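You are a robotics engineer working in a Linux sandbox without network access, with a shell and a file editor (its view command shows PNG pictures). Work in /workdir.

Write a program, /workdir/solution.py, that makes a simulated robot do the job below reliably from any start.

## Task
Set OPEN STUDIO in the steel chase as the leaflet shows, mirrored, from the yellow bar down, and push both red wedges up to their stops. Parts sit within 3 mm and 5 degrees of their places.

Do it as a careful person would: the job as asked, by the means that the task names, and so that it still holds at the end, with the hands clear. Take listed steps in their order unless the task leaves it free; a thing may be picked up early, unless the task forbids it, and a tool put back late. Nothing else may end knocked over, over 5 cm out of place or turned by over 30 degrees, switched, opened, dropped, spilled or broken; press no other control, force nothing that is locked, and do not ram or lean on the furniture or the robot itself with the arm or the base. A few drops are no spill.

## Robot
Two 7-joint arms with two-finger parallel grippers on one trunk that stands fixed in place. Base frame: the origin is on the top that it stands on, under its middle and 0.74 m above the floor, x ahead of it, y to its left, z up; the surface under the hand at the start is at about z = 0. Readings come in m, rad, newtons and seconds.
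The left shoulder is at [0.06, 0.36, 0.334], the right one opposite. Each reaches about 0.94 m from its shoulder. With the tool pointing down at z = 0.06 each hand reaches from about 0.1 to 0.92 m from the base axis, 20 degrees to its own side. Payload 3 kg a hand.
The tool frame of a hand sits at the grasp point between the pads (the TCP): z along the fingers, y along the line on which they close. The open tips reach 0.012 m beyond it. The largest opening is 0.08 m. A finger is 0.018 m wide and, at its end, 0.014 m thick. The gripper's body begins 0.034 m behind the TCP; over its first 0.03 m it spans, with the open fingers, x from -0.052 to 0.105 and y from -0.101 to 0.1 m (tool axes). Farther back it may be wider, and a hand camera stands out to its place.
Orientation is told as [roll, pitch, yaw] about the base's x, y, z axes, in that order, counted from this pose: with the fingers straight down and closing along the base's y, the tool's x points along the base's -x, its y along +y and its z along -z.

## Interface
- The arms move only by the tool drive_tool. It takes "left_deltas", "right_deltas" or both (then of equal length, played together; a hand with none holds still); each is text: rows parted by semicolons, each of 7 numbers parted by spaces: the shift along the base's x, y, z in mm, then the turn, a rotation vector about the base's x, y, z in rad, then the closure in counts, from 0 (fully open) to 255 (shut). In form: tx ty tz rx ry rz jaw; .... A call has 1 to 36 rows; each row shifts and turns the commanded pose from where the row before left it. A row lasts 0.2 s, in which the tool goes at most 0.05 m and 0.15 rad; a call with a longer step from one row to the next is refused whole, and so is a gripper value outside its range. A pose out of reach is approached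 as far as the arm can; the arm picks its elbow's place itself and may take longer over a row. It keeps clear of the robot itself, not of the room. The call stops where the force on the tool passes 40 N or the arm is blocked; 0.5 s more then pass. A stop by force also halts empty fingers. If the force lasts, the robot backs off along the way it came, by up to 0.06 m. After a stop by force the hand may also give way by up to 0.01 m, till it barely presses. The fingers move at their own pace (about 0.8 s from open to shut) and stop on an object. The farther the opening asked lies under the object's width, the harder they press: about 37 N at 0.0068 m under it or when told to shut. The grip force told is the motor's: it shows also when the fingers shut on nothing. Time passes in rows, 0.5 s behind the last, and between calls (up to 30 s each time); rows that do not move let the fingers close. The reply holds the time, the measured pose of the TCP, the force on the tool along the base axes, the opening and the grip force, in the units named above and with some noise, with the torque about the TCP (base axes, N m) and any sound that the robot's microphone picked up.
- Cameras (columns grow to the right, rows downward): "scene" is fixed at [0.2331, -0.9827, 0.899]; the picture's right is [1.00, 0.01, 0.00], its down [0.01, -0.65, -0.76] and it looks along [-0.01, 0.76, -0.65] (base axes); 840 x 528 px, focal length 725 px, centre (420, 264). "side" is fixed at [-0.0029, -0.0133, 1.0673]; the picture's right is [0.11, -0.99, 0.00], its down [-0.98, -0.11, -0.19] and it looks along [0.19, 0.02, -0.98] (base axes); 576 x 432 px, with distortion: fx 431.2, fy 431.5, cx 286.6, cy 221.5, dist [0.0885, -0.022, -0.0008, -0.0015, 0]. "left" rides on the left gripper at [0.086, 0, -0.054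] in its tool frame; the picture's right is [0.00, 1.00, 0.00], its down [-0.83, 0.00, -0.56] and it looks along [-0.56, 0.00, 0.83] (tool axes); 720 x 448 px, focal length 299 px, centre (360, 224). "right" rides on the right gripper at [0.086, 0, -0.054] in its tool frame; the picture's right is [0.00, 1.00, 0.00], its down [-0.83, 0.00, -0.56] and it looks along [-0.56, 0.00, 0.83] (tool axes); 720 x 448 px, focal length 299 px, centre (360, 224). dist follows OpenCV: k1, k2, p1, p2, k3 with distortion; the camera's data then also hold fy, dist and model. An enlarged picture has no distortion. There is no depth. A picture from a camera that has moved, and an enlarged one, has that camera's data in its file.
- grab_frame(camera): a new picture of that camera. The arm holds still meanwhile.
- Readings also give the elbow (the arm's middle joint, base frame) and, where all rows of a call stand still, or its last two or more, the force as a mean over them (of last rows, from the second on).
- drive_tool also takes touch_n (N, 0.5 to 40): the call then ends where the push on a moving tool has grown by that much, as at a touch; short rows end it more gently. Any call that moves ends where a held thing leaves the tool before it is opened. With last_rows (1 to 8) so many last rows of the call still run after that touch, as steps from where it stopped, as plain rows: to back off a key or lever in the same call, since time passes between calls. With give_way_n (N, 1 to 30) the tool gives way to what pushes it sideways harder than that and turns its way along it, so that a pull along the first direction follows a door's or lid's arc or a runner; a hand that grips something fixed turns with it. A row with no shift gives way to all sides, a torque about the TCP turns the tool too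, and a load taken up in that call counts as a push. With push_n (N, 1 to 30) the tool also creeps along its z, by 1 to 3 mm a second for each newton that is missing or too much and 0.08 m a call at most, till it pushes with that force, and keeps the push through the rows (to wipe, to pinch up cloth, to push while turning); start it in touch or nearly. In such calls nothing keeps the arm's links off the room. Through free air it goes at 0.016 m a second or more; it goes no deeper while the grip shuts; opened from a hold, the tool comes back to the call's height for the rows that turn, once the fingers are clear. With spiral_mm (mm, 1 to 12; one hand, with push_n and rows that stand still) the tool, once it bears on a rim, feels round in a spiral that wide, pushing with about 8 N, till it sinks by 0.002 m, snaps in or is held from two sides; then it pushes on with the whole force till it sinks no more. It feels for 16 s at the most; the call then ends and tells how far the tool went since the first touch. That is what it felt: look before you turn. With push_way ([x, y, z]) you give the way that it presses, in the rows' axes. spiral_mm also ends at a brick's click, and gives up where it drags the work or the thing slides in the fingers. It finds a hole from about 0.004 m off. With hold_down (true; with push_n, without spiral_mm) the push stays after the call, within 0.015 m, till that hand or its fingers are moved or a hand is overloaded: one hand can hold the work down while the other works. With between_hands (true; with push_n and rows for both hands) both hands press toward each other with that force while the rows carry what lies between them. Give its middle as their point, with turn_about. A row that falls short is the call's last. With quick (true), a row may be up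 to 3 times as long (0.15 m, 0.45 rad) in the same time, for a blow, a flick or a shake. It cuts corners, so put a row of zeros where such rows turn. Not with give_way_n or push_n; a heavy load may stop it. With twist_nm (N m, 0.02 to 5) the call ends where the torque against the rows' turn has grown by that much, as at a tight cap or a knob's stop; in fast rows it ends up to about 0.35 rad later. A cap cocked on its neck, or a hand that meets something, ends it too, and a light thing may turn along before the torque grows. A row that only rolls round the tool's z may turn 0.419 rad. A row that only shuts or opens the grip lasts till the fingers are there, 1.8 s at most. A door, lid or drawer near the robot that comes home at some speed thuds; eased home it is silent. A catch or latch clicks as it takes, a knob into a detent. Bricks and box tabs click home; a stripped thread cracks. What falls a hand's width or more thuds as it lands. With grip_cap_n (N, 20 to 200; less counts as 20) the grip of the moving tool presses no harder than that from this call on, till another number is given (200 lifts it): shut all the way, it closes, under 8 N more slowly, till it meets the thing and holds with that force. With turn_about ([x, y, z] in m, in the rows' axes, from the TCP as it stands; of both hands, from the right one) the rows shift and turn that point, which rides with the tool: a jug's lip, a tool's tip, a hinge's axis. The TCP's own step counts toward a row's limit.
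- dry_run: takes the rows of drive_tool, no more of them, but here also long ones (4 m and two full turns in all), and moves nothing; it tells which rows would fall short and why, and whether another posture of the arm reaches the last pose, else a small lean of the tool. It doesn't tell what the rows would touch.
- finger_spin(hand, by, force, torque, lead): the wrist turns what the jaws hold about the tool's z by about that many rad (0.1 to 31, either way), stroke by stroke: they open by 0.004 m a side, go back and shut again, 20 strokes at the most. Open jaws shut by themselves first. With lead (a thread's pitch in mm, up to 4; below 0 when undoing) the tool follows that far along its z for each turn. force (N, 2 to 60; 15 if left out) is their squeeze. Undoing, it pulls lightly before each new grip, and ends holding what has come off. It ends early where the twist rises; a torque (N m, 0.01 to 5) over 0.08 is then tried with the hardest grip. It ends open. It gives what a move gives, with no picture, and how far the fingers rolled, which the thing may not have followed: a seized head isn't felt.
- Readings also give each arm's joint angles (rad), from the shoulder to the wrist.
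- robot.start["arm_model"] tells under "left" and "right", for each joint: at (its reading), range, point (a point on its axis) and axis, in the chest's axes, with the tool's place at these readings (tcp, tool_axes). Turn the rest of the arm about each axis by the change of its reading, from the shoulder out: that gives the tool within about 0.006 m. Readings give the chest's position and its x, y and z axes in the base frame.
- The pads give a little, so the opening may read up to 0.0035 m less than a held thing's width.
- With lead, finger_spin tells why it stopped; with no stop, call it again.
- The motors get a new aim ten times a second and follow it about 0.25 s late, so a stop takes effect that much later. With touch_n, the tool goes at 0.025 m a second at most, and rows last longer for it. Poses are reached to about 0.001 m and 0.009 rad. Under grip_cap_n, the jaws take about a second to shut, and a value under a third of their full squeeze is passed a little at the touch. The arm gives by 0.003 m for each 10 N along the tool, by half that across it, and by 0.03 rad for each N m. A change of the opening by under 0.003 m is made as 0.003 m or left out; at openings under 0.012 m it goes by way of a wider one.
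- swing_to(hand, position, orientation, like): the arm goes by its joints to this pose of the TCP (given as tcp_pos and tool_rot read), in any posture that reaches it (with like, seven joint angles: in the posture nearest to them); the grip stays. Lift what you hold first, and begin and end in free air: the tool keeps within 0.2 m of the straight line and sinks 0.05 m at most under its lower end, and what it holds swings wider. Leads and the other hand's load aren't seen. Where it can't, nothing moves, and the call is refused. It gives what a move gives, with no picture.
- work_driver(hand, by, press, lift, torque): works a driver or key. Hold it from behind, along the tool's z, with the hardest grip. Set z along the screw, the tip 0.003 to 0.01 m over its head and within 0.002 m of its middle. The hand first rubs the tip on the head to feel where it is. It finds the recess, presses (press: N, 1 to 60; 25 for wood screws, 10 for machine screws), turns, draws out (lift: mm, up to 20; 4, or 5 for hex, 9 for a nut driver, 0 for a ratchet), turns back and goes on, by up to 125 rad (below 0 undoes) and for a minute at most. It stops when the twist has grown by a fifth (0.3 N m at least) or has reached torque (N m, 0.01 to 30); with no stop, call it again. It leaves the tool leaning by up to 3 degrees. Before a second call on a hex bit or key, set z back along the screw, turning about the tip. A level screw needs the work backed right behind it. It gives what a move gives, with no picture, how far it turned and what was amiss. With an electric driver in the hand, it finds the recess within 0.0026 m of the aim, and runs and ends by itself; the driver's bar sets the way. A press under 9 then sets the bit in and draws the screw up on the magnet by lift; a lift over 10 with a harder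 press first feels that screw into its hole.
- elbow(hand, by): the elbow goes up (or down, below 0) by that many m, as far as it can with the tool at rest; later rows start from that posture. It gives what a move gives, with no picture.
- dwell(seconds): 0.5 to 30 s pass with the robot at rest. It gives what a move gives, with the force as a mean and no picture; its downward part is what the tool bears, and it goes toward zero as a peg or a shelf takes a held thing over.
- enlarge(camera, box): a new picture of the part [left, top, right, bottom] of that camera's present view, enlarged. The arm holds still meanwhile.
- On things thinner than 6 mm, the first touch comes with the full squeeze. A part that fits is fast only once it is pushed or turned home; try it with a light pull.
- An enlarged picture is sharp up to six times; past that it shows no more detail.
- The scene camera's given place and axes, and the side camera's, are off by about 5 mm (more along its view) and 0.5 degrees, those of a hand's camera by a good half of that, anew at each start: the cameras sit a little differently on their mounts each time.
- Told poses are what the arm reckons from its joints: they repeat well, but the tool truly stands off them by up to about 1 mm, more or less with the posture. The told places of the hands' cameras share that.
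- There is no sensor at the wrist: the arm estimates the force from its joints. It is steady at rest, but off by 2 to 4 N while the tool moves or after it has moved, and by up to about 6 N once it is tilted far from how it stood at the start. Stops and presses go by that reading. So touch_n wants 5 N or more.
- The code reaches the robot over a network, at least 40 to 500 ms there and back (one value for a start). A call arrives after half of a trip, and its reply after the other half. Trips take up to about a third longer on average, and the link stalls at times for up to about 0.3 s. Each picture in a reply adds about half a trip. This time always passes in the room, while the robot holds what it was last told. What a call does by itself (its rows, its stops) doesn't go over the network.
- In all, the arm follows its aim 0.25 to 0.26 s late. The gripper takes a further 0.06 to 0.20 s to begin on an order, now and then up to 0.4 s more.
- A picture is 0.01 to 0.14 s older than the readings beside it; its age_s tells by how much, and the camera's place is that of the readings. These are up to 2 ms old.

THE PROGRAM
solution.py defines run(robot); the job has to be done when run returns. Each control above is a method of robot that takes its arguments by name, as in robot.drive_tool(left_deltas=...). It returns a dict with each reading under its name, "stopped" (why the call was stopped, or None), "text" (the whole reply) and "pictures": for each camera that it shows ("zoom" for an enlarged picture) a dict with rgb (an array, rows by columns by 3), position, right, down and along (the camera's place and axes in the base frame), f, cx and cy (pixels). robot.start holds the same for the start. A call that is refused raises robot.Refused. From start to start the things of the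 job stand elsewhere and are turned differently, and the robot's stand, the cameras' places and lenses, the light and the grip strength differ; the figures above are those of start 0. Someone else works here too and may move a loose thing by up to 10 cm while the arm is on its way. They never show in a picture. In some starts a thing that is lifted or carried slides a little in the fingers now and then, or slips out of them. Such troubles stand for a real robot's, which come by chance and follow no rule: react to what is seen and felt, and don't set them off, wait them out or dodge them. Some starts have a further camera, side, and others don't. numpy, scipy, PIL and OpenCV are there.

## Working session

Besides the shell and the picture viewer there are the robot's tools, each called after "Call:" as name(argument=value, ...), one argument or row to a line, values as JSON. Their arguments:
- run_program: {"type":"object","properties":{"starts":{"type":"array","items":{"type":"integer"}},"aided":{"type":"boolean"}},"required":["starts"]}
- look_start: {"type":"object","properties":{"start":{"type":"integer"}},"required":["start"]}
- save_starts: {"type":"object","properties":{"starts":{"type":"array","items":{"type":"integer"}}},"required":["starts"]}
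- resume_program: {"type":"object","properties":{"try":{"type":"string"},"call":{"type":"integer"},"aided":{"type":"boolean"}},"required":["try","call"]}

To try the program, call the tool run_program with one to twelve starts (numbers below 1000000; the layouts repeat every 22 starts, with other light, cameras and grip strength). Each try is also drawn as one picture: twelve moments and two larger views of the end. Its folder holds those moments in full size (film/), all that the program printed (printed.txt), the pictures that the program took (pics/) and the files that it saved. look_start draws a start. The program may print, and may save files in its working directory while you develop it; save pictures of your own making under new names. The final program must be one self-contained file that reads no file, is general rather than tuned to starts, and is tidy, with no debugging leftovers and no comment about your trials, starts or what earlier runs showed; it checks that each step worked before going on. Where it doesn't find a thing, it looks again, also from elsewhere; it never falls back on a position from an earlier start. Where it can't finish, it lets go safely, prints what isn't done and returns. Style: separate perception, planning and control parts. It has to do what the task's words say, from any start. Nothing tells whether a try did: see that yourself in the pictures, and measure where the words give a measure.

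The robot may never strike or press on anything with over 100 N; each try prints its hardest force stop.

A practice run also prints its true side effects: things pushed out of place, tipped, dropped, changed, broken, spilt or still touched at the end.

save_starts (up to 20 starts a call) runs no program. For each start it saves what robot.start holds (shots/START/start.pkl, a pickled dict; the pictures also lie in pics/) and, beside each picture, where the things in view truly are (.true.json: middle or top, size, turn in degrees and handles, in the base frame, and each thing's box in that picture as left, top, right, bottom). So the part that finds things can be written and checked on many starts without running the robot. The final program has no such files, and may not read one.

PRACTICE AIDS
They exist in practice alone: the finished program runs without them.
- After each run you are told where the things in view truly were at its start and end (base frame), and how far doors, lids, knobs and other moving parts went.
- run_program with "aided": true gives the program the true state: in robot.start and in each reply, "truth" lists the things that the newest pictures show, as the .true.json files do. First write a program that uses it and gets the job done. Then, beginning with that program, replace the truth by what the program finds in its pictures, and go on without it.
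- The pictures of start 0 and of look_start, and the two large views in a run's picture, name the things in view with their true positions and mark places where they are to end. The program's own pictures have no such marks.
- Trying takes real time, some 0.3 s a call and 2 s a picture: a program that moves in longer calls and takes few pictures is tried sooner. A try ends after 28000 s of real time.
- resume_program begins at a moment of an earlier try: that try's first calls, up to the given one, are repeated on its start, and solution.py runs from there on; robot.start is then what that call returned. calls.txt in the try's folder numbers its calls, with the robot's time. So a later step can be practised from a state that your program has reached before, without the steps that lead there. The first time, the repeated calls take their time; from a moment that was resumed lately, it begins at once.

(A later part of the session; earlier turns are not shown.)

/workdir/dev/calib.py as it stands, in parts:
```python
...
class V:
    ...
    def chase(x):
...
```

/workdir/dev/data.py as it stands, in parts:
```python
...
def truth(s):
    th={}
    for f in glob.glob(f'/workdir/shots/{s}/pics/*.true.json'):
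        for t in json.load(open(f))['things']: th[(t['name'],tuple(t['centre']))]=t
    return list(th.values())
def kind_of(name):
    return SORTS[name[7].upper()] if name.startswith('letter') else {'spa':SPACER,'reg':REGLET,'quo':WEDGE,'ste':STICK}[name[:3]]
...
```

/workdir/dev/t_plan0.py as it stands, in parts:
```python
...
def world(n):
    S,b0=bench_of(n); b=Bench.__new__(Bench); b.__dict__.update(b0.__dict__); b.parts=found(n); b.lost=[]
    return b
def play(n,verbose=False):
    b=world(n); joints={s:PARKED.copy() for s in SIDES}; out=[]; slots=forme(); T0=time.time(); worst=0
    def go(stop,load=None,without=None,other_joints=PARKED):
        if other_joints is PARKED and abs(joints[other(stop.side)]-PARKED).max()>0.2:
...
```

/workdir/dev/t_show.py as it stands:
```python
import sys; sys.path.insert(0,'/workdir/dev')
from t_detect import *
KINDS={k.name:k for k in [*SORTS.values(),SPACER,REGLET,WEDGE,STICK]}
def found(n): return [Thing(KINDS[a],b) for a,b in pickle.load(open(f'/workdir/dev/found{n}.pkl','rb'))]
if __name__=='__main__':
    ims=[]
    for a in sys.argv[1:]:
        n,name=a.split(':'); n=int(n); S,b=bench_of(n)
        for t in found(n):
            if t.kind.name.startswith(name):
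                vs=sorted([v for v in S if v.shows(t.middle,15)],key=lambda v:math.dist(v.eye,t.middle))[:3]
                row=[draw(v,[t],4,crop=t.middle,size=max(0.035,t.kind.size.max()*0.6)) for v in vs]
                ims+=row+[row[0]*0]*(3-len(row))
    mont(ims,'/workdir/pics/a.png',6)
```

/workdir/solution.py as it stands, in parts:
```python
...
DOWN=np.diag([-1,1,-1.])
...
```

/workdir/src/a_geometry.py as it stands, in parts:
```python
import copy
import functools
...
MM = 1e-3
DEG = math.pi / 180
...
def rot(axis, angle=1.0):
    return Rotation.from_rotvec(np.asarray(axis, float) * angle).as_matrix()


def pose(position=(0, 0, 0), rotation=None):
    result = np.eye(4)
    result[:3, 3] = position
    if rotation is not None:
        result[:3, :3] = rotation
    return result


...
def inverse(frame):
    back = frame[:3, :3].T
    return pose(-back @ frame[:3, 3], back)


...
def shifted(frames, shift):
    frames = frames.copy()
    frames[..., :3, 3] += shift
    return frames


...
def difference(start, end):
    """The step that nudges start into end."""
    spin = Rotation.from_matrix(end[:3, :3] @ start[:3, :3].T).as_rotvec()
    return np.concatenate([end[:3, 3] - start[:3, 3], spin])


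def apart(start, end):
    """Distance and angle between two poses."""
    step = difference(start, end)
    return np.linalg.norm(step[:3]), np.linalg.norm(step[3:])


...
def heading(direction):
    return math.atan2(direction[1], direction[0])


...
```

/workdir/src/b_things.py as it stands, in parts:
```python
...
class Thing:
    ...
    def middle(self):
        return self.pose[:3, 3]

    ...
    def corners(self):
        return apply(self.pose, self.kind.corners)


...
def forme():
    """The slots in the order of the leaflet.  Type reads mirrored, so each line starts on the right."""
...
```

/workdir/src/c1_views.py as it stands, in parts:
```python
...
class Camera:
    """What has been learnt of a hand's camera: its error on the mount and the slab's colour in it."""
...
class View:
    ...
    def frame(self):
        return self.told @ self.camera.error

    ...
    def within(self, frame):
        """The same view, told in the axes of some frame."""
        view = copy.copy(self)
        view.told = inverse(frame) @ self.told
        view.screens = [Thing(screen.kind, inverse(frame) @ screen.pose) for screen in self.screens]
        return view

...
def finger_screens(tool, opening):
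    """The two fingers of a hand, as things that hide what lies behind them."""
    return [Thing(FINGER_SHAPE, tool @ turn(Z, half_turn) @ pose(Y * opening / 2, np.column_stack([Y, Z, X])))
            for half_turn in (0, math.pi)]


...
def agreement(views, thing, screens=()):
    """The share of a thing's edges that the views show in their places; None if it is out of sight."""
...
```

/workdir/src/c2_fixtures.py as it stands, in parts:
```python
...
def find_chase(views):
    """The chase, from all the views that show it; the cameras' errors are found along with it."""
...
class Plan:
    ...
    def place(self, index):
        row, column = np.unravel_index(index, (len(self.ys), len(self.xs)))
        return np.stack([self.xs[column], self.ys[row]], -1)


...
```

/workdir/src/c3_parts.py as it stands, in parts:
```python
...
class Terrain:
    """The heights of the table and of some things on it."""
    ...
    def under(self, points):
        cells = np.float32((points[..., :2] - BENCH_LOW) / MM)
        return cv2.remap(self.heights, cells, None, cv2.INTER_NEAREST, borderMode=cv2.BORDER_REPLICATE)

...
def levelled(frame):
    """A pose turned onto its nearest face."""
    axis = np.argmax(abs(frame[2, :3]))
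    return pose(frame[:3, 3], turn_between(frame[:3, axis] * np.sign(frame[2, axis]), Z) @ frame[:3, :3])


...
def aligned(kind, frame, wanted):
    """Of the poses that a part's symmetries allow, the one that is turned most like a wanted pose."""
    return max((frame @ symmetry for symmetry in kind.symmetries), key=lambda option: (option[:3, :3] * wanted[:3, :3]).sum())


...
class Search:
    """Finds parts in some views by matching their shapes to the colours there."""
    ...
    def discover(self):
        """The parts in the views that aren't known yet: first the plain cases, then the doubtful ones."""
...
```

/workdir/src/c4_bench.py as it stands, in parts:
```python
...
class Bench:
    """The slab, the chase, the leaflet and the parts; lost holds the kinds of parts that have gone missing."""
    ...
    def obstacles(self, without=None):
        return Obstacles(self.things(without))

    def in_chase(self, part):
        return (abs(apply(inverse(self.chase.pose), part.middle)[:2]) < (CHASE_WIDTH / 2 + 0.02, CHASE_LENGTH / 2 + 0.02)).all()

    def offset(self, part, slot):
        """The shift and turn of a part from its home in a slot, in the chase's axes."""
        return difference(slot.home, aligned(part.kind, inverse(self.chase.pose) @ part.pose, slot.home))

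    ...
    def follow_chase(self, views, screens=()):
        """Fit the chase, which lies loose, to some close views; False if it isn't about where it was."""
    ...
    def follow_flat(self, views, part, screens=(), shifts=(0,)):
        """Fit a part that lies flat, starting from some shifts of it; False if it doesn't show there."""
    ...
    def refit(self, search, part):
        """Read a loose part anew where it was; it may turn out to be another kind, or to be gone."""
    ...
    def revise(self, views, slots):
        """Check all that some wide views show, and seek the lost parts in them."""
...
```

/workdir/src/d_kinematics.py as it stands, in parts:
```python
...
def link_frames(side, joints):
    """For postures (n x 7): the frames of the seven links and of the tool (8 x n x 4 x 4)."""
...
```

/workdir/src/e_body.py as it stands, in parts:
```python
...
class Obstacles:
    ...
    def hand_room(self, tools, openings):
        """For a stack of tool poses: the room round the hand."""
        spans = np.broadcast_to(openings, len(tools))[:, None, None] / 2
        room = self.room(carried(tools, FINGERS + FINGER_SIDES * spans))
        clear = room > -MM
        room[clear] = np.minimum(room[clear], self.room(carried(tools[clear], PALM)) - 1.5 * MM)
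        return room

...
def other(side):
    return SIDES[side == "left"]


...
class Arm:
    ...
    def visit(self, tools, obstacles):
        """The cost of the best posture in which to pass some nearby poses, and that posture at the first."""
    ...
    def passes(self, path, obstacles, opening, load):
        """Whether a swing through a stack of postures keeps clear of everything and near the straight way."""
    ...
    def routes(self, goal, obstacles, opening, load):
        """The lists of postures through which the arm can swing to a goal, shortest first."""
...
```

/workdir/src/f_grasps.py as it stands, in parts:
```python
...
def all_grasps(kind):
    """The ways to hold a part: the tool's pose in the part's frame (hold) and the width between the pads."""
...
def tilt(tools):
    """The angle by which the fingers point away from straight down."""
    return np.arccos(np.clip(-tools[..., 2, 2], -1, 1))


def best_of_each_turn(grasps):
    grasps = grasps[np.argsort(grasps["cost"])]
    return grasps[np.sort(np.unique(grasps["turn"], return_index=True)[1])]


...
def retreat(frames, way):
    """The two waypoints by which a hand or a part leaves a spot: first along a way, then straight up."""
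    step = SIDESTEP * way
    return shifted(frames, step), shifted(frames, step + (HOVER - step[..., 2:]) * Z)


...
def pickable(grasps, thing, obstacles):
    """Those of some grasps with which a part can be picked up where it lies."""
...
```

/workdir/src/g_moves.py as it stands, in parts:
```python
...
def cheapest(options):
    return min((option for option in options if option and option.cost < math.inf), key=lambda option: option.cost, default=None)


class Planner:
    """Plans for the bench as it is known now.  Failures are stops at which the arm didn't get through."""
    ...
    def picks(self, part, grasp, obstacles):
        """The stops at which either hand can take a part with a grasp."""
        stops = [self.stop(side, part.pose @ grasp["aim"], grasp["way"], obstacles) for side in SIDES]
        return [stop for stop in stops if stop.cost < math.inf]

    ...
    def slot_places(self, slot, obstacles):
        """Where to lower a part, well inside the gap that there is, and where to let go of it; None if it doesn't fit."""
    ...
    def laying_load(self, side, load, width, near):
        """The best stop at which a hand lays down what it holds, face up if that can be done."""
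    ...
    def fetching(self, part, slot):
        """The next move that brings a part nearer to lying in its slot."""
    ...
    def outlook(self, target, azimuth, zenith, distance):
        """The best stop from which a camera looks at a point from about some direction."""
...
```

```bash
cd /workdir; cat > dev/t_dbg.py <<'EOF'
import sys; sys.path.insert(0,'/workdir/dev')
from t_plan0 import *
n,name=sys.argv[1].split(':'); b=world(int(n)); P=Planner(b,{s:PARKED for s in SIDES},[])
for t in b.parts:
  if t.kind.name.startswith(name):
    ob=b.obstacles(t); print(t.pose)
    G=pickable(all_grasps(t.kind),t,ob); print(len(G))
    for g in best_of_each_turn(G)[:12]:
        T=t.pose@g['aim']
        print(round(g['cost'],1),g['width'],round(tilt(T)/DEG),round(g['room']*1000,1),g['way'],[(s.side,round(s.cost,1)) for s in P.picks(t,g,ob)], [(s,round(P.arms[s].visit([T],ob)[0],1),round(P.arms[s].visit([retreat(T,g['way'])[1]],ob)[0],1)) for s in SIDES])
EOF
export OMP_NUM_THREADS=1 OPENBLAS_NUM_THREADS=1; python3 dev/t_dbg.py 0:T; python3 dev/t_plan0.py
```

```text
0 6s/0 reg:setl3.6t20/20 T:!NONE foo:setl3.6t0/0v1 wed:setr4.5t22/0v1
1 20s/4 P:setl2.3t23/0!NOROUTE E:layr2.8t30/30v1 I:!NONE foo:layr2.1t30/30 foo:layr3.7t50/33v1 foo:layr1.4t0/0 foo:layl4.4t30/53v1v1 wed:setr4.0t35/20v3v3
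2 8s/2 I:layl2.5t50/50 I:setl4.2t10/10 wed:setr3.7t21/0v1
3 10s/1 P:!NONE E:setr4.2t10/10v1 spa:layl2.2t0/0v1 D:setl3.7t10/10 foo:setl4.5t20/20 wed:layr1.8t30/30 wed:setr4.5t10/10 wed:layl1.4t10/10
4 9s/2 E:layr4.1t20/20v1 reg:layr4.0t45/50
5 7s/1 S:layl1.9t16/20 T:setr3.8t10/10v1
6 8s/1 P:setl3.9t10/10 S:layl1.4t10/10 foo:setl3.6t0/0v1 wed:layr3.2t30/53v1v1 wed:setl4.0t0/0v1
7 6s/0 P:!NONE T:setl3.7t25/0v1v1 I:!NONE
8 12s/2 O:layl2.3t20/20 N:layl1.5t10/10 N:layl2.0t50/33 reg:setl3.5t0/0v1v1 T:layl4.4t60/53
9 9s/1 spa:layl4.0t20/56v1 reg:setl3.6t10/10v1 S:setl3.5t15/20v1 I:layr2.0t0/0 I:layl4.3t30/53 foo:setr4.0t19/0
10 7s/1 spa:setl4.4t14/20v1 T:!NONE wed:layr2.6t31/50
11 10s/1 spa:layl1.4t0/0 T:layl3.4t40/40 U:!NONE wed:layr2.6t30/53
12 7s/1 I:layl2.9t50/50 I:setl4.4t0/0
13 6s/0 
14 8s/1 spa:layl4.0t30/46 T:layr3.1t20/20v1 foo:setl3.7t0/0v1v1
15 11s/2 T:layl2.3t40/40 T:setl3.5t0/0v1 I:layl3.6t21/23 I:layl3.5t50/33 I:setl3.6t0/0
16 11s/2 spa:layr1.7t15/20v1 T:layl2.9t50/50 U:layr0.9t0/0 U:layr2.3t30/53 I:setr4.3t20/20v1v1
17 9s/1 spa:layr1.3t17/0 P:!NONE E:layl3.2t39/50 T:layl2.2t50/50 foo:setl3.7t0/0v1
18 12s/2 reg:layl3.5t0/0v1 reg:rell3.5t0/45 v1  S:!NONE T:!NONE D:layr1.9t17/30 I:!NONE wed:layr1.4t3/40
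19 11s/2 spa:layl1.3t14/10 T:layr2.5t10/10v1 foo:layr2.5t30/30
20 8s/1 S:layl2.0t9/20 T:layl3.6t50/50 wed:setr3.7t34/0v1
21 10s/1 E:layl2.8t51/50 N:setl4.5t10/10 S:layr1.1t0/0 I:layl4.1t50/50 I:setr3.6t0/0v1v3 O:!NONE wed:layr2.6t20/56v1
```

```bash
cd /workdir; python3 - <<'EOF'
s=open('dev/t_plan0.py').read()
s=s.replace("b.lost=[]\n    return b","""b.lost=[]
    for t in truth(n):
        f=min(b.parts,key=lambda f:math.dist(f.middle,t['centre'])); k=kind_of(t['name'])
        if f.kind is not k: f.kind=k; f.pose=Terrain([b.slab]).lower(k,f.pose[None])[0]
    return b""")
open('dev/t_plan0.py','w').write(s)
EOF
cat > src/h_control.py <<'EOF'
# =====================================================================================
# Control: the robot's calls, each checked.
# =====================================================================================

FAST, EASY, GENTLE = 40 * MM, 4 * MM, 2 * MM
TOUCH = 7


class Trouble(Exception):
    """A step didn't go as planned."""


class Blocked(Trouble):
    """The hand met something."""


class OutOfReach(Trouble):
    """The arm didn't get to where it was sent."""


class Hands:
    def __init__(self, robot):
        self.robot, self.state = robot, robot.start
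        self.cameras = {side: Camera() for side in SIDES}
        self.jaws = {side: 0 for side in SIDES}

    def tool(self, side):
        return pose(self.state[f"{side}_tcp_pos"], Rotation.from_euler("xyz", self.state[f"{side}_tool_rot"]).as_matrix() @ DOWN)

    def joints(self):
        return {side: np.array(self.state[f"{side}_joint angles"]) for side in SIDES}

    def opening(self, side):
        return self.state[f"{side}_grip_width"]

    def holds(self, side, width):
        return width - 4.5 * MM < self.opening(side) < width + 2 * MM

    def send(self, steps, **options):
        """Play the steps that are given for each hand; True unless the robot cut them short."""
        for first in range(0, max(map(len, steps.values())), 36):
            rows = {f"{side}_deltas": ";".join(" ".join(f"{value:.5f}" for value in (*step[:3] / MM, *step[3:])) + f" {self.jaws[side]}"
                                                for step in side_steps[first:first + 36]) for side, side_steps in steps.items()}
            self.state = self.robot.drive_tool(**rows, **options)
            if self.state["stopped"]:
                return False
        return True

    def check_arrival(self, side, goal):
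        distance, angle = apart(self.tool(side), goal)
        if distance > 3.5 * MM or angle > 3 * DEG:
            raise OutOfReach(f"the {side} hand stopped {distance / MM:.0f} mm and {angle / DEG:.0f} degrees short")

    def drive(self, side, *legs, touch=None):
        """Go straight from pose to pose; each leg is a goal and the length of the steps to it."""
        here, steps = self.tool(side), []
        for goal, length in legs:
            distance, angle = apart(here, goal)
            count = max(1, math.ceil(distance / length), math.ceil(angle / 0.14))
            steps += [difference(here, goal) / count] * count
            here = goal
        if not self.send({side: steps}, **({"touch_n": touch} if touch else {})):
            raise Blocked(f"the {side} hand was stopped: {self.state['stopped']}")
        self.check_arrival(side, here)

    def drive_both(self, goals):
        spans = np.max([apart(self.tool(side), goal) for side, goal in goals.items()], 0)
        count = max(1, math.ceil(spans[0] / 0.048), math.ceil(spans[1] / 0.14))
        if not self.send({side: [difference(self.tool(side), goal) / count] * count for side, goal in goals.items()}):
            raise Blocked(f"the hands were stopped: {self.state['stopped']}")

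    def swing(self, side, tool, joints):
        angles = Rotation.from_matrix(tool[:3, :3] @ DOWN).as_euler("xyz")
        try:
            self.state = self.robot.swing_to(hand=side, position=tool[:3, 3].tolist(), orientation=angles.tolist(), like=joints.tolist())
        except self.robot.Refused as refusal:
            raise OutOfReach(f"a swing of the {side} arm was refused: {refusal}") from None
        if self.state["stopped"]:
            raise Blocked(f"the {side} hand was stopped: {self.state['stopped']}")
        self.check_arrival(side, tool)

    def grip(self, side, opening):
        jaw = round(255 * (1 - min(opening / WIDE_OPEN, 1)))
        if jaw != self.jaws[side]:
            self.jaws[side] = jaw
            self.send({side: [np.zeros(6)]})

    def view(self, side, part=(0, 0, 1, 1)):
        """A picture from a hand's camera, or of a part of it (left, top, right and bottom, as shares)."""
        height, width = self.robot.start["pictures"][side]["rgb"].shape[:2]
        box = [round(share * size) for share, size in zip(part, (width, height) * 2)]
        picture = self.robot.enlarge(camera=side, box=box)["pictures"]["zoom"]
        return View(picture, self.cameras[side], finger_screens(self.tool(side), self.opening(side)))
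EOF
cat > src/i_job.py <<'EOF'
# =====================================================================================
# The job: look, choose the next step from what is known, do it and look again.
# =====================================================================================

CLEAR_OF_FINGERS = (0.155, 0, 0.845, 0.69)
SNUG, TOLERABLE = np.array([1.0 * MM, 0.8 * MM, 2.5 * DEG]), np.array([2.2 * MM, 2.5 * MM, 4.5 * DEG])
MOST_STEPS, MOST_SURVEYS, MOST_PUSHES = 130, 4, 4


class Stuck(Exception):
    """There is no way to go on."""


def overhead(x, y, z, yaw, pitch):
    """The pose of a hand that has its camera at a place."""
    rotation = rot(Z, yaw) @ rot(Y, pitch) @ DOWN
    return pose((x, y, z) - rotation @ CAMERA_MOUNT[:3, 3], rotation)


@dataclass(eq=False)
class Load:
    """A part in a hand, with its pose in the tool's frame."""
    side: str
    part: Thing
    width: float


class Compositor:
    def __init__(self, robot):
        self.hands, self.slots = Hands(robot), forme()
        self.bench = self.load = self.unclear = None
        self.failures, self.pushes, self.surveys, self.checked = [], dict.fromkeys(self.slots, 0), 0, False

    @property
    def planner(self):
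        return Planner(self.bench, self.hands.joints(), self.failures)

    # Getting about

    def swing(self, side, tool, goal):
        """Bring a hand to a pose and posture on a way that is clear."""
        joints, obstacles = self.hands.joints(), self.bench.obstacles()
        arm, opening = Arm(side, joints[side], joints[other(side)]), self.hands.opening(side)
        load = self.load.part if self.load and self.load.side == side else None
        if abs(goal - arm.joints) @ EFFORT < 0.1 and apart(self.hands.tool(side), tool)[0] < 0.1 \
                and arm.passes(np.linspace(arm.joints, goal, 12), obstacles, opening, load):
            return self.hands.drive(side, (tool, FAST))
        refusal = OutOfReach(f"there is no clear way for the {side} hand")
        for route in arm.routes(goal, obstacles, opening, load):
            try:
                for via in route[:-1]:
                    self.hands.swing(side, arm.tools(via)[0], via)
                return self.hands.swing(side, tool, goal)
            except OutOfReach as trouble:
                refusal = trouble
                if abs(self.hands.joints()[side] - arm.joints).max() > 0.05:
                    break
        raise refusal

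    def park(self, side):
        if abs(self.hands.joints()[side] - PARKED).max() > 0.2:
            self.swing(side, link_frames(side, PARKED)[-1, 0], PARKED)

    def travel(self, stop, alone=True):
        if alone:
            self.park(other(stop.side))
        with self.noting_failure(stop):
            self.swing(stop.side, stop.hover, stop.joints)

    @contextlib.contextmanager
    def noting_failure(self, stop):
        try:
            yield
        except Trouble:
            self.failures.append(stop)
            raise

    @contextlib.contextmanager
    def visiting(self, stop):
        """Bring the hand near its stop, and back out to hover whatever happens there."""
        near, hover = retreat(stop.tool, stop.way)
        try:
            with self.noting_failure(stop):
                self.hands.drive(stop.side, (hover, FAST), (near, FAST))
                yield
        finally:
            here = self.hands.tool(stop.side)
            depth = np.clip((near[:3, 3] - here[:3, 3]) @ stop.way, 0, SIDESTEP)
            if here[2, 3] < hover[2, 3] - 5 * MM:
                out = shifted(here, depth * stop.way)
                self.hands.drive(stop.side, (shifted(here, min(depth, 10 * MM) * stop.way), 5 * MM), (out, FAST / 2),
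                                 (shifted(out, (hover[2, 3] - out[2, 3]) * Z), FAST))

    # Looking

    def scan(self):
        """Views of the whole bench, from both hands side by side."""
        views = []
        for number in range(4):
            x, pitch = ((0.42, 0.64), (0.29, 0.40))[number % 2]
            self.hands.drive_both({side: overhead(x, y - 0.13 * number, 0.46, 0, pitch) for side, y in zip(SIDES, (0.5, -0.02))})
            views += [self.hands.view(side, CLEAR_OF_FINGERS) for side in SIDES]
        return views

    def calibrate(self, views):
        """Look at the chase from two sides with each hand, to learn how the cameras sit on their mounts."""
        views = list(views)
        for side, sign in zip(SIDES, (1, -1)):
            for aside, yaw, pitch in ((0.1, -1.5, 0.1), (-0.03, 1.3, 0.3)):
                tool = overhead(*self.bench.chase.middle[:2] + (0, sign * aside), 0.26, sign * yaw, pitch)
                stop = cheapest([self.planner.stop(side, tool, None, self.bench.obstacles())])
                if stop:
                    self.travel(stop)
                    views.append(self.hands.view(side, CLEAR_OF_FINGERS))
        self.bench = Bench(find_chase(views), views)

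    def survey(self):
        """Find everything; later, find what is missing."""
        self.surveys += 1
        if self.surveys > MOST_SURVEYS:
            raise Stuck("not everything was found")
        for side in SIDES:
            if self.bench:
                self.park(side)
            self.hands.grip(side, WIDE_OPEN)
        views = self.scan()
        if self.bench and self.bench.parts:
            self.bench.revise(views, self.slots)
        elif chase := find_chase(views):
            self.bench = Bench(chase, views)
            self.calibrate(views)
        if self.bench:
            self.bench.discover(views, ALL_KINDS)

    def looks(self, target, azimuths, zenith, distance, part=(0, 0, 1, 1)):
        """Views of a point from some sides."""
        views = []
        for azimuth in azimuths:
            if stop := self.planner.outlook(target, azimuth, zenith, distance):
                self.travel(stop)
                self.hands.grip(stop.side, WIDE_OPEN)
                views.append(self.hands.view(stop.side, part))
        return views

    def look_around(self):
        """After a trouble, see anew what lies near the place of it."""
        views = self.looks(np.append(self.unclear[:2], SLAB_TOP), (70 * DEG, -70 * DEG), 25 * DEG, 0.27)
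        self.unclear = None
        if views:
            self.bench.revise(views, self.slots)

    def inspect(self, part):
        """Read a sort from two sides, since its face may not point up."""
        axis = part.pose[:3, 1] if abs(part.pose[2, 1]) < 0.7 else part.pose[:3, 0]
        views = self.looks(part.middle, heading(axis) + np.array([90, -90]) * DEG, 42 * DEG, 0.17, (0.2, 0.2, 0.8, 0.8))
        if views:
            self.bench.refit(Search(views, self.bench, ALL_KINDS), part)
        part.doubtful = False

    def check_chase(self, view, screens=(), latest=None, shifts=(0,)):
        """Measure the chase and the parts in it; the latest of them may lie at any of some shifts."""
        if not self.bench.follow_chase([view], screens):
            raise Trouble("the chase isn't where it was")
        for part in filter(None, map(self.bench.seated, self.slots)):
            if not self.bench.follow_flat([view], part, screens, shifts if part is latest else (0,)):
                raise Trouble(f"the {part.kind.name} in the chase isn't where it was")

    def check_load(self, view):
        side = self.load.side
        if not self.hands.holds(side, self.load.width):
            raise Trouble(f"the {self.load.part.kind.name} has slipped")
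        part = find_in_hand(view, self.hands.tool(side), self.load.part)
        if not part:
            raise Trouble(f"the {self.load.part.kind.name} doesn't show in the hand")
        self.load.part = part
        return Thing(part.kind, self.hands.tool(side) @ part.pose)

    # Handling

    def pick(self, move):
        part, grasp, side = move.part, move.grasp, move.pick.side
        self.unclear = part.middle
        self.travel(move.pick)
        self.hands.grip(side, WIDE_OPEN)
        kind, before = part.kind, part.pose
        self.bench.refit(Search([self.hands.view(side)], self.bench, ALL_KINDS), part)
        if part not in self.bench.parts:
            raise Trouble(f"the {kind.name} isn't where it was")
        stop, opening = replace(move.pick, tool=part.pose @ grasp["aim"]), grasp["width"] + grasp["slack"]
        if part.kind is not kind or not np.less(apart(before, part.pose), (12 * MM, 10 * DEG)).all() \
                or self.bench.obstacles(part).hand_room(stop.tool[None], opening)[0] < 0.7 * MM:
            self.unclear = None
            return False
        self.hands.grip(side, opening)
        with self.visiting(stop):
            self.hands.drive(side, (shifted(stop.tool, 8 * MM * stop.way), EASY), (stop.tool, GENTLE), touch=TOUCH)
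            self.hands.grip(side, 0)
            if not self.hands.holds(side, grasp["width"]):
                self.hands.grip(side, max(opening, self.hands.opening(side) + PICK_SLACK))
                raise Trouble(f"the {kind.name} wasn't gripped as planned")
            hold = part.pose @ grasp["aim"] @ inverse(grasp["hold"])
            self.bench.parts.remove(part)
            self.load = Load(side, Thing(kind, shifted(inverse(self.hands.tool(side)) @ hold, 0)), grasp["width"])
        return True

    def lower(self, stop, slide=None):
        """Set the load down at a stop, slide it to a further pose of the tool, and let go of it."""
        side = stop.side
        with self.visiting(stop):
            try:
                self.hands.drive(side, (shifted(stop.tool, 27 * MM * stop.way), EASY), (stop.tool, GENTLE), touch=TOUCH)
            except Blocked:
                if apart(self.hands.tool(side), stop.tool)[0] > 4 * MM or not self.hands.holds(side, self.load.width):
                    raise
            if slide is not None:
                with contextlib.suppress(Blocked):
                    self.hands.drive(side, (slide, MM), touch=TOUCH)
            part = Thing(self.load.part.kind, self.hands.tool(side) @ self.load.part.pose)
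            self.hands.grip(side, self.load.width + RELEASE_SLACK)
            part.pose = levelled(part.pose)
            ground = CHASE_FLOOR if self.bench.in_chase(part) else Terrain([self.bench.slab]).under(part.middle[None, None])[0, 0]
            part.pose = shifted(part.pose, (ground - part.corners[:, 2].min()) * Z)
            self.bench.parts.append(part)
            self.load = None
        return part

    def set_in(self, stop, slot):
        """Carry the load to the chase and set it into its slot."""
        side, self.unclear = stop.side, self.bench.chase.middle
        self.travel(stop)
        view = self.hands.view(side)
        held = self.check_load(view)
        self.check_chase(view, [held])
        obstacles = self.bench.obstacles()
        places = self.planner.slot_places(slot, obstacles)
        if not places:
            raise Trouble(f"there is no room for the {slot.kind.name}")
        tools = np.array([shifted(aligned(slot.kind, place, held.pose), 0.3 * MM * Z) @ inverse(self.load.part.pose) for place in places])
        if obstacles.hand_room(tools, self.load.width + RELEASE_SLACK).min() < 0.3 * MM or apart(tools[0], stop.tool)[1] > 25 * DEG:
            raise Trouble(f"the {slot.kind.name} sits badly in the hand")
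        part = self.lower(replace(stop, tool=tools[0]), None if slot.slide is None else tools[1])
        self.pushes[slot] = 0
        self.check_chase(self.hands.view(side), latest=part)

    def lay_down(self, stop):
        """Carry the load to an open place and lay it there."""
        place, self.unclear = stop.tool @ self.load.part.pose, stop.tool[:3, 3]
        self.travel(stop)
        with contextlib.suppress(Trouble):
            self.check_load(self.hands.view(stop.side))
        tool = place @ inverse(self.load.part.pose)
        if self.bench.obstacles().hand_room(tool[None], self.load.width + RELEASE_SLACK)[0] < 0.5 * MM:
            raise Trouble(f"the {self.load.part.kind.name} sits badly in the hand")
        part = self.lower(replace(stop, tool=shifted(tool, 0.3 * MM * Z)))
        self.bench.refit(Search([self.hands.view(stop.side)], self.bench, ALL_KINDS), part)
        if part not in self.bench.parts:
            raise Trouble(f"the {part.kind.name} isn't where it was laid")

    def hand_over(self, move):
        """Pass the load to the other hand."""
        giver, taker, grasp = move.put.side, move.relay.pick.side, move.relay.grasp
        self.travel(move.put)
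        held = self.check_load(self.hands.view(giver))
        self.hands.grip(taker, grasp["width"] + 2 * PICK_SLACK)
        self.travel(move.relay.pick, alone=False)
        tool = held.pose @ grasp["hold"]
        with self.visiting(replace(move.relay.pick, tool=tool)):
            self.hands.drive(taker, (tool, GENTLE), touch=TOUCH)
            self.hands.grip(taker, 0)
            if not self.hands.holds(taker, grasp["width"]):
                self.hands.grip(taker, WIDE_OPEN)
                raise Trouble(f"the {taker} hand didn't get the {held.kind.name}")
            self.load = Load(taker, Thing(held.kind, inverse(self.hands.tool(taker)) @ held.pose), grasp["width"])
            self.hands.grip(giver, WIDE_OPEN)
            self.hands.drive(giver, (self.hands.tool(giver) @ pose(-HOVER * Z), FAST / 2))

    def fetch(self, parts, slot):
        """Bring one of some parts a move nearer to its slot, or out of the chase if there is none."""
        move = cheapest(self.planner.fetching(part, slot) for part in parts)
        if not move:
            raise Stuck(f"there is no way to take the {parts[0].kind.name}")
        if self.pick(move):
            if move.relay:
                self.hand_over(move)
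            elif move.slot:
                self.set_in(move.put, slot)
            else:
                self.lay_down(move.put)
        self.unclear = None

    def put_aside(self):
        """Lay down what a hand still holds after a handover or a trouble."""
        load, unclear = self.load, self.unclear
        stop = self.planner.laying_load(load.side, load.part, load.width, self.hands.tool(load.side)[:3, 3])
        if not stop:
            raise Stuck(f"there is no place for the {load.part.kind.name}")
        self.lay_down(stop)
        self.unclear = unclear

    def push(self, part, slot, axis):
        """Push a part home along an axis of the chase."""
        self.pushes[slot] += 1
        way, goal = self.bench.chase.pose[:3, axis], aligned(part.kind, self.bench.chase.pose @ slot.home, part.pose)
        plan = self.planner.push(part, goal, way)
        if plan:
            stop, stroke = plan
            self.unclear, end = part.middle, shifted(stop.tool, stroke)
            self.hands.grip(stop.side, 0)
            self.travel(stop)
            with self.visiting(stop):
                self.hands.drive(stop.side, (shifted(stop.tool, 8 * MM * Z), EASY), (stop.tool, GENTLE), touch=TOUCH)
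                with contextlib.suppress(Blocked):
                    self.hands.drive(stop.side, (shifted(end, -3 * MM * way), EASY), (end, MM), touch=TOUCH + 2)
                self.hands.drive(stop.side, (shifted(self.hands.tool(stop.side), -PUSH_GAP * way), EASY))
            run = (goal[:3, 3] - part.middle) @ way
            part.pose = pose(part.middle + run * way, goal[:3, :3])
            self.check_chase(self.hands.view(stop.side), latest=part, shifts=[-back * way for back in np.arange(0, run + 2 * MM, 2.5 * MM)])
            self.unclear = None

    # Deciding

    def shortfall(self, slot, part, tolerance):
        """The axis of the chase along which a seated part still has to be pushed, or None."""
        x, y, _, _, _, angle = self.bench.offset(part, slot)
        if slot.kind is WEDGE:
            return 0 if -x > tolerance[1] else None
        if -y > tolerance[1] or abs(angle) > tolerance[2]:
            return 1
        return 0 if slot.slide is not None and -x > tolerance[0] else None

    def fill(self, slot):
        seated = [self.bench.seated(slot) for slot in self.slots]
        loose = [part for part in self.bench.parts if part not in seated]
        strays = [part for part in loose if self.bench.in_chase(part)]
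        parts = [part for part in strays or loose if part.kind is slot.kind]
        if parts:
            self.fetch(parts, slot)
        elif strays:
            self.fetch(strays, None)
        else:
            self.survey()

    def step(self):
        """Do the next thing that needs doing; False when nothing is left."""
        if self.load and not self.hands.holds(self.load.side, self.load.width):
            self.bench.lost.append(self.load.part.kind)
            self.unclear, self.load = self.hands.tool(self.load.side)[:3, 3], None
        if not self.bench:
            self.survey()
        elif self.load:
            self.put_aside()
        elif self.unclear is not None:
            self.look_around()
        elif doubtful := [part for part in self.bench.parts if part.doubtful]:
            self.inspect(doubtful[0])
        else:
            seated = [self.bench.seated(slot) for slot in self.slots]
            for number, (slot, part) in enumerate(zip(self.slots, seated)):
                if not part:
                    self.checked = False
                    self.fill(slot)
                    return True
                fresh = self.pushes[slot] < 2 and not any(seated[number + 1:])
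                axis = self.shortfall(slot, part, SNUG if fresh else TOLERABLE)
                if axis is not None and self.pushes[slot] < MOST_PUSHES:
                    self.checked = False
                    self.push(part, slot, axis)
                    return True
            if self.checked:
                return False
            self.unclear, self.checked = self.bench.chase.middle, True
        return True

    def work(self):
        for _ in range(MOST_STEPS):
            try:
                if not self.step():
                    return
            except Trouble as trouble:
                print(f"Trouble: {trouble}; trying again.")
        raise Stuck("too many steps went wrong")

    def finish(self):
        """Let go safely, take the hands clear and tell what isn't done."""
        with contextlib.suppress(Trouble, Stuck):
            if self.load and self.hands.holds(self.load.side, self.load.width):
                self.put_aside()
        for side in SIDES if self.bench else ():
            with contextlib.suppress(Trouble):
                self.park(side)
        undone = [slot.kind.name for slot in self.slots
                  if not self.bench or not (part := self.bench.seated(slot)) or self.shortfall(slot, part, TOLERABLE) is not None]
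        print(f"Not in place: {', '.join(undone)}." if undone else "OPEN STUDIO is set and both wedges are at their stops.")


def run(robot):
    compositor = Compositor(robot)
    try:
        compositor.work()
    except Stuck as reason:
        print(f"Giving up: {reason}.")
    compositor.finish()
EOF
sed -i 's/^import copy$/import contextlib\nimport copy/' src/a_geometry.py
cat > dev/tail.py <<'EOF'


# ---------------- development only: trace and record ----------------
import pickle as _pickle, time as _time, traceback as _tb
_LOG, _REC, _SNAP = [], [], []
_KINDS = {k.name: k for k in ALL_KINDS}
def _f(v, k=1000, n=1): return '[' + ' '.join(f'{x*k:.{n}f}' for x in np.ravel(v)) + ']'
def _say(*a): _LOG.append(f'{_now[0]:6.0f} c{len(_REC):<4d}' + ' '.join(map(str, a)))
_now = [0]
class _Rec:
    def __init__(self, robot): self.r, self.start, self.Refused = robot, robot.start, robot.Refused
    def __getattr__(self, name):
        def call(**kw):
            try: out = getattr(self.r, name)(**kw)
            except self.r.Refused as e:
                _REC.append((name, kw, str(e))); _say('REFUSED', name, str(e)[:200]); raise
            keep = {k: v for k, v in out.items() if k != 'truth'}
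            if keep.get('pictures'):
                keep['pictures'] = {c: {**p, 'rgb': cv2.imencode('.png', p['rgb'])[1]} for c, p in keep['pictures'].items()}
            _REC.append((name, kw, keep)); _now[0] = out.get('time', _now[0])
            if out.get('stopped'): _say('   STOP', name, out['stopped'])
            return out
        return call
def _wrap(cls, name, before=None, after=None):
    old = getattr(cls, name)
    def new(self, *a, **k):
        if before: before(self, *a, **k)
        out = old(self, *a, **k)
        if after: after(self, out, *a, **k)
        return out
    setattr(cls, name, new)
def _offs(c):
    return ' '.join(f"{s.kind.name[:2]}{_f(c.bench.offset(p, s)[[0, 1]])}{c.bench.offset(p, s)[5]/DEG:.1f}" for s in c.slots if (p := c.bench.seated(s)))
def _snap(c):
    b = c.bench
    if b: _SNAP.append(dict(call=len(_REC), chase=b.chase.pose, slab=b.slab.pose, leaflets=[l.pose for l in b.leaflets], lost=[k.name for k in b.lost],
        parts=[(p.kind.name, p.pose, p.doubtful) for p in b.parts], cams={s: (m.error, m.grey, m.table) for s, m in c.hands.cameras.items()},
        load=c.load and (c.load.side, c.load.part.kind.name, c.load.part.pose, c.load.width), state={k: v for k, v in c.hands.state.items() if k not in ('pictures', 'truth')},
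        jaws=dict(c.hands.jaws), unclear=c.unclear))
_C = []
_wrap(Hands, 'view', before=lambda h, *a, **k: _snap(_C[0]))
_wrap(Compositor, 'step', before=lambda c: (_snap(c), _SNAP and _SNAP[-1].update(step=True), _flush(False)))
_wrap(Compositor, 'survey', after=lambda c, o: _say('SURVEY', c.bench and ' '.join(p.kind.name[:3] + '?' * p.doubtful for p in c.bench.parts), *[_f(difference(np.eye(4), m.error)) for m in c.hands.cameras.values()]))
_wrap(Compositor, 'inspect', before=lambda c, p: _say('inspect', p.kind.name, _f(p.middle, n=0), _f(p.pose[:3, 2], 1)), after=lambda c, o, p: _say('   ->', p.kind.name, _f(p.middle, n=0), _f(p.pose[:3, 2], 1), p in c.bench.parts))
_wrap(Compositor, 'look_around', after=lambda c, o: _say('LOOKED lost:', [k.name for k in c.bench.lost], _offs(c) if c.checked else ''))
_wrap(Compositor, 'pick', before=lambda c, m: _say('PICK', m.part.kind.name, _f(m.part.middle, n=0), m.pick.side, 'set' if m.slot else 'relay' if m.relay else 'lay', f"cost {m.cost:.1f} tilt {tilt(m.pick.tool)/DEG:.0f}/{tilt(m.put.tool)/DEG:.0f} w{m.grasp['width']*1000:.0f}", _f(m.grasp['hold'][:3, 3])),
      after=lambda c, o, m: _say('   picked' if o else '   REPLAN', f'{c.hands.opening(m.pick.side)*1000:.1f}'))
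_wrap(Compositor, 'push', before=lambda c, p, s, a: _say('  push', p.kind.name[:3], 'xy'[a], _f(c.bench.offset(p, s)[:2]), f'{c.bench.offset(p, s)[5]/DEG:.1f}'),
      after=lambda c, o, p, s, a: _say('     ->', _f(c.bench.offset(p, s)[:2]), f'{c.bench.offset(p, s)[5]/DEG:.1f}', 'chase', _f(c.bench.chase.middle)))
_old_fih = find_in_hand
def find_in_hand(view, tool, load):
    out = _old_fih(view, tool, load)
    _say('   in hand', out and (_f(difference(load.pose, out.pose)[:3]) + _f(difference(load.pose, out.pose)[3:], 1 / DEG) + f' {agreement([view.within(tool)], out):.2f}'))
    return out
_old_print = print
def print(*a):
    _say('##', *a); _old_print(f'{_now[0]:.0f}s', *[str(x)[:150] for x in a])
def _flush(all=True):
    open('trace.txt', 'w').write('\n'.join(_LOG) + '\n')
    if all: _pickle.dump(dict(rec=_REC, snap=_SNAP, start=_START[0]), open('rec.pkl', 'wb'))
_START = []
def restore(c, s):
    b = c.bench = Bench.__new__(Bench)
    b.chase, b.slab, b.leaflets = Thing(CHASE, s['chase']), Thing(SLAB, s['slab']), [Thing(LEAFLET, l) for l in s['leaflets']]
    b.parts, b.lost = [Thing(_KINDS[k], p, d) for k, p, d in s['parts']], [_KINDS[k] for k in s['lost']]
    for side, (e, g, t) in s['cams'].items(): c.hands.cameras[side] = Camera(e, g, t)
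    c.load = s['load'] and Load(s['load'][0], Thing(_KINDS[s['load'][1]], s['load'][2]), s['load'][3])
    c.hands.state, c.hands.jaws, c.unclear = s['state'], dict(s['jaws']), s['unclear']
_old_init = Compositor.__init__
def _init(c, robot):
    _old_init(c, robot); _C[:] = [c]
    if _RESUME:
        s = _pickle.loads(_RESUME); restore(c, s); c.surveys = 1
        if not robot.start.get('pictures') or 'left' not in robot.start['pictures']: robot.start = {**robot.start, 'pictures': {k: {'rgb': np.zeros((448, 720, 3), np.uint8)} for k in SIDES}}
Compositor.__init__ = _init
_old_run = run
def run(robot):
    _START.append({k: v for k, v in robot.start.items() if k != 'truth'})
    try: _old_run(_Rec(robot))
    except Exception:
        _say(_tb.format_exc()); _old_print(_tb.format_exc()[-900:])
    finally:
        if _C and _C[0].bench: _say('END', _offs(_C[0]), 'chase', _f(_C[0].bench.chase.middle))
        _flush()
EOF
cat > build.py <<'EOF'
"""python3 build.py [final | dev [NAME=VALUE ...] | resume RUN CALL]"""
import glob,sys,pickle
src='\n\n'.join(open(f).read().strip('\n')+'\n' for f in sorted(glob.glob('/workdir/src/*.py')))
if sys.argv[1:2]!=['final']:
    blob=None
    if sys.argv[1:2]==['resume']:
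        R=pickle.load(open(glob.glob(f'/workdir/runs/{sys.argv[2]}*/rec.pkl')[0],'rb'))
        s=[s for s in R['snap'] if s.get('step') and s['call']<=int(sys.argv[3])][-1]; blob=pickle.dumps(s); print('resume at call',s['call'])
    src+=open('/workdir/dev/tail.py').read()+f'\n_RESUME = {blob!r}\n'+''.join(a+'\n' for a in sys.argv[2:] if '=' in a)
open('/workdir/solution.py','w').write(src)
compile(src,'solution.py','exec'); print(len(src.splitlines()),'lines')
EOF
python3 build.py dev MOST_STEPS=10; python3 -m pyflakes solution.py 2>&1 | head
```

```text
2287 lines
python3.13: No module named pyflakes
```

Call:
run_program(
  starts=[13,0],
)

```text
start 13: the program ran to its end; ended at 176 s after 101 calls; force stops 0; side effects: none; picture: runs/014_start13/film.png
truly, at the start (base frame, m): spacing block middle [0.273, -0.094, 0.021], turned -155.0 degrees; letter o sort middle [0.321, 0.251, 0.024], turned -90.0 degrees; letter p sort middle [0.31, 0.327, 0.024], turned -64.0 degrees; letter e sort middle [0.134, 0.126, 0.012], turned -2.0 degrees; letter n sort middle [0.458, 0.327, 0.024], turned 133.0 degrees; spacing block middle [0.475, -0.146, 0.016], turned -139.0 degrees; letter s sort middle [0.429, 0.114, 0.024], turned -153.0 degrees; letter t sort middle [0.222, 0.244, 0.024], turned -160.0 degrees; letter u sort middle [0.424, -0.03, 0.024], turned 177.0 degrees; letter d sort middle [0.441, 0.253, 0.024], turned 5.0 degrees; letter i sort middle [0.135, 0.005, 0.012], turned -79.0 degrees; letter o sort middle [0.306, 0.416, 0.024], turned -44.0 degrees; reglet strip middle [0.162, -0.126, 0.018], turned -25.0 degrees; stepped foot stick middle [0.314, -0.298, 0.019], turned 5.0 degrees; quoin wedge middle [0.402, -0.218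, 0.023], turned 23.0 degrees; quoin wedge middle [0.283, -0.216, 0.023], turned -100.0 degrees
truly, at the end (base frame, m): spacing block middle [0.342, -0.149, 0.021], turned -152.0 degrees; letter o sort middle [0.346, 0.018, 0.028], turned -90.0 degrees; letter p sort middle [0.31, 0.327, 0.024], turned -64.0 degrees; letter e sort middle [0.134, 0.126, 0.012], turned -2.0 degrees; letter n sort middle [0.458, 0.327, 0.024], turned 133.0 degrees; spacing block middle [0.346, -0.008, 0.025], turned -90.0 degrees; letter s sort middle [0.429, 0.114, 0.024], turned -153.0 degrees; letter t sort middle [0.222, 0.244, 0.024], turned -160.0 degrees; letter u sort middle [0.424, -0.03, 0.024], turned 177.0 degrees; letter d sort middle [0.441, 0.253, 0.024], turned 5.0 degrees; letter i sort middle [0.135, 0.005, 0.012], turned -79.0 degrees; letter o sort middle [0.306, 0.416, 0.024], turned -44.0 degrees; reglet strip middle [0.162, -0.126, 0.018], turned -25.0 degrees; stepped foot stick middle [0.314, -0.298, 0.019], turned 5.0 degrees; quoin wedge middle [0.402, -0.218, 0.023], turned 23.0 degrees; quoin wedge middle [0.283, -0.216, 0.023], turned -100.0 degrees
53s Trouble: the spacing block isn't where it was; trying again.
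164s Giving up: too many steps went wrong.
176s Not in place: P, E, N, spacing block, reglet, S, T, U, D, I, O, foot stick, wedge, wedge.

start 0: the program ran to its end; ended at 43 s after 22 calls; force stops 0; side effects: none; picture: runs/014_start0/film.png
truly, at the start (base frame, m): spacing block middle [0.409, -0.148, 0.021], turned -80.0 degrees; letter o sort middle [0.437, 0.163, 0.024], turned 94.0 degrees; letter p sort middle [0.473, 0.356, 0.02], turned 129.0 degrees; letter e sort middle [0.123, 0.172, 0.012], turned -171.0 degrees; letter n sort middle [0.379, 0.439, 0.018], turned -120.0 degrees; spacing block middle [0.397, -0.068, 0.021], turned -115.0 degrees; letter s sort middle [0.43, 0.051, 0.024], turned -4.0 degrees; letter t sort middle [0.153, 0.269, 0.014], turned 157.0 degrees; letter u sort middle [0.351, 0.197, 0.024], turned -169.0 degrees; letter d sort middle [0.433, 0.273, 0.024], turned 156.0 degrees; letter i sort middle [0.143, 0.012, 0.012], turned 50.0 degrees; letter o sort middle [0.36, 0.316, 0.024], turned 115.0 degrees; reglet strip middle [0.139, -0.231, 0.008], turned 71.0 degrees; stepped foot stick middle [0.272, -0.18, 0.019], turned -90.0 degrees; quoin wedge middle [0.386, -0.242, 0.023], turned 145.0 degrees; quoin wedge middle [0.323, -0.321, 0.017], turned 72.0 degrees
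truly, at the end (base frame, m): spacing block middle [0.409, -0.148, 0.021], turned -80.0 degrees; letter o sort middle [0.437, 0.163, 0.024], turned 94.0 degrees; letter p sort middle [0.473, 0.356, 0.02], turned 129.0 degrees; letter e sort middle [0.123, 0.172, 0.012], turned -171.0 degrees; letter n sort middle [0.379, 0.439, 0.018], turned -120.0 degrees; spacing block middle [0.397, -0.068, 0.021], turned -115.0 degrees; letter s sort middle [0.43, 0.051, 0.024], turned -4.0 degrees; letter t sort middle [0.153, 0.269, 0.014], turned 157.0 degrees; letter u sort middle [0.351, 0.197, 0.024], turned -169.0 degrees; letter d sort middle [0.433, 0.273, 0.024], turned 156.0 degrees; letter i sort middle [0.143, 0.012, 0.012], turned 50.0 degrees; letter o sort middle [0.36, 0.316, 0.024], turned 115.0 degrees; reglet strip middle [0.139, -0.231, 0.008], turned 71.0 degrees; stepped foot stick middle [0.272, -0.18, 0.019], turned -90.0 degrees; quoin wedge middle [0.386, -0.242, 0.023], turned 145.0 degrees; quoin wedge middle [0.323, -0.321, 0.017], turned 72.0 degrees
      ~~~~~^^^^^^^^^^^^^^^^^^^^
  File "solution.py", line 2243, in <lambda>
    _wrap(Compositor, 'survey', after=lambda c, o: _say('SURVEY', c.bench and ' '.join(p.kind.name[:3] + '?' * p.doubtful for p in c.bench.parts), *[_f(difference(np.eye(4), m.error)) for m in c.hands.cameras.values()]))
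                                                                              ~~~~~~~~^^^^^^^^^^^^^^^^^^^^^^^^^^^^^^^^^^^^^^^^^^^^^^^^^^^^^^^^^^^
  File "solution.py", line 2243, in <genexpr>
    _wrap(Compositor, 'survey', after=lambda c, o: _say('SURVEY', c.bench and ' '.join(p.kind.name[:3] + '?' * p.doubtful for p in c.bench.parts), *[_f(difference(np.eye(4), m.error)) for m in c.hands.cameras.values()]))
                                                                                                         ~~~~^~~~~~~~~~~~
TypeError: can't multiply sequence by non-int of type 'numpy.bool'
```

```bash
cd /workdir; wc -l src/*.py | tail -14; cat runs/014_start13/trace.txt
```

```text
   149 src/a_geometry.py
   233 src/b_things.py
   194 src/c1_views.py
   103 src/c2_fixtures.py
   306 src/c3_parts.py
   116 src/c4_bench.py
    62 src/d_kinematics.py
   166 src/e_body.py
   135 src/f_grasps.py
   223 src/g_moves.py
    93 src/h_control.py
   402 src/i_job.py
  2182 total
    29 c22  SURVEY wed wed T O H L U D O N P S E I foo spa spa reg [2.8 1.6 -0.1 4.4 3.4 3.2] [-1.1 1.7 8.5 -4.2 -2.1 -3.3]
    29 c22  PICK spacing block [273 -93 20] right set cost 1.5 tilt 0/0 w50 [3.6 0.0 -8.7]
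    53 c24  ## Trouble: the spacing block isn't where it was; trying again.
    58 c28  LOOKED lost: [] 
    58 c28  PICK spacing block [476 -145 16] right set cost 1.3 tilt 17/0 w50 [-3.6 0.0 11.8]
    77 c35     picked 49.2
    78 c37     in hand [0.3 -0.4 0.2][0.1 0.1 -0.1] 0.96
    87 c43    push spa y [-0.1 -20.7] 0.0
    99 c51       -> [-0.3 -0.3] 0.1 chase [295.9 59.5 15.0]
    99 c51  PICK O [321 252 23] right set cost 0.7 tilt 0/0 w50 [-0.0 0.0 4.9]
   112 c59     picked 49.3
   114 c61     in hand [-0.1 -0.8 -0.8][0.1 -0.4 -0.2] 0.78
   123 c67    push O y [-0.8 -21.0] 0.1
   132 c72     STOP drive_tool stopped in row 10 (right hand): the force on the tool changed by as much as was asked; the commanded pose now lies on the row's line, as far along as the tool got
   135 c75       -> [-1.6 -0.2] -0.1 chase [295.9 59.3 14.7]
   135 c75    push O x [-1.6 -0.2] -0.1
   144 c82       -> [-0.5 -0.5] -0.1 chase [295.7 59.3 14.8]
   144 c82  PICK P [310 334 22] right set cost 1.0 tilt 0/0 w50 [0.0 0.0 4.9]
   149 c85     REPLAN 79.6
   164 c99  SURVEY wed wed T O H L U D N P S E I foo reg spa spa O [2.8 1.6 -0.1 4.4 3.4 3.2] [-1.1 1.7 8.5 -4.2 -2.1 -3.3]
   164 c99  ## Giving up: too many steps went wrong.
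   176 c101 ## Not in place: P, E, N, spacing block, reglet, S, T, U, D, I, O, foot stick, wedge, wedge.
   176 c101 END sp[-0.8 -0.6]-0.1 O[-0.8 -0.7]-0.0 chase [295.4 60.7 15.1]
```

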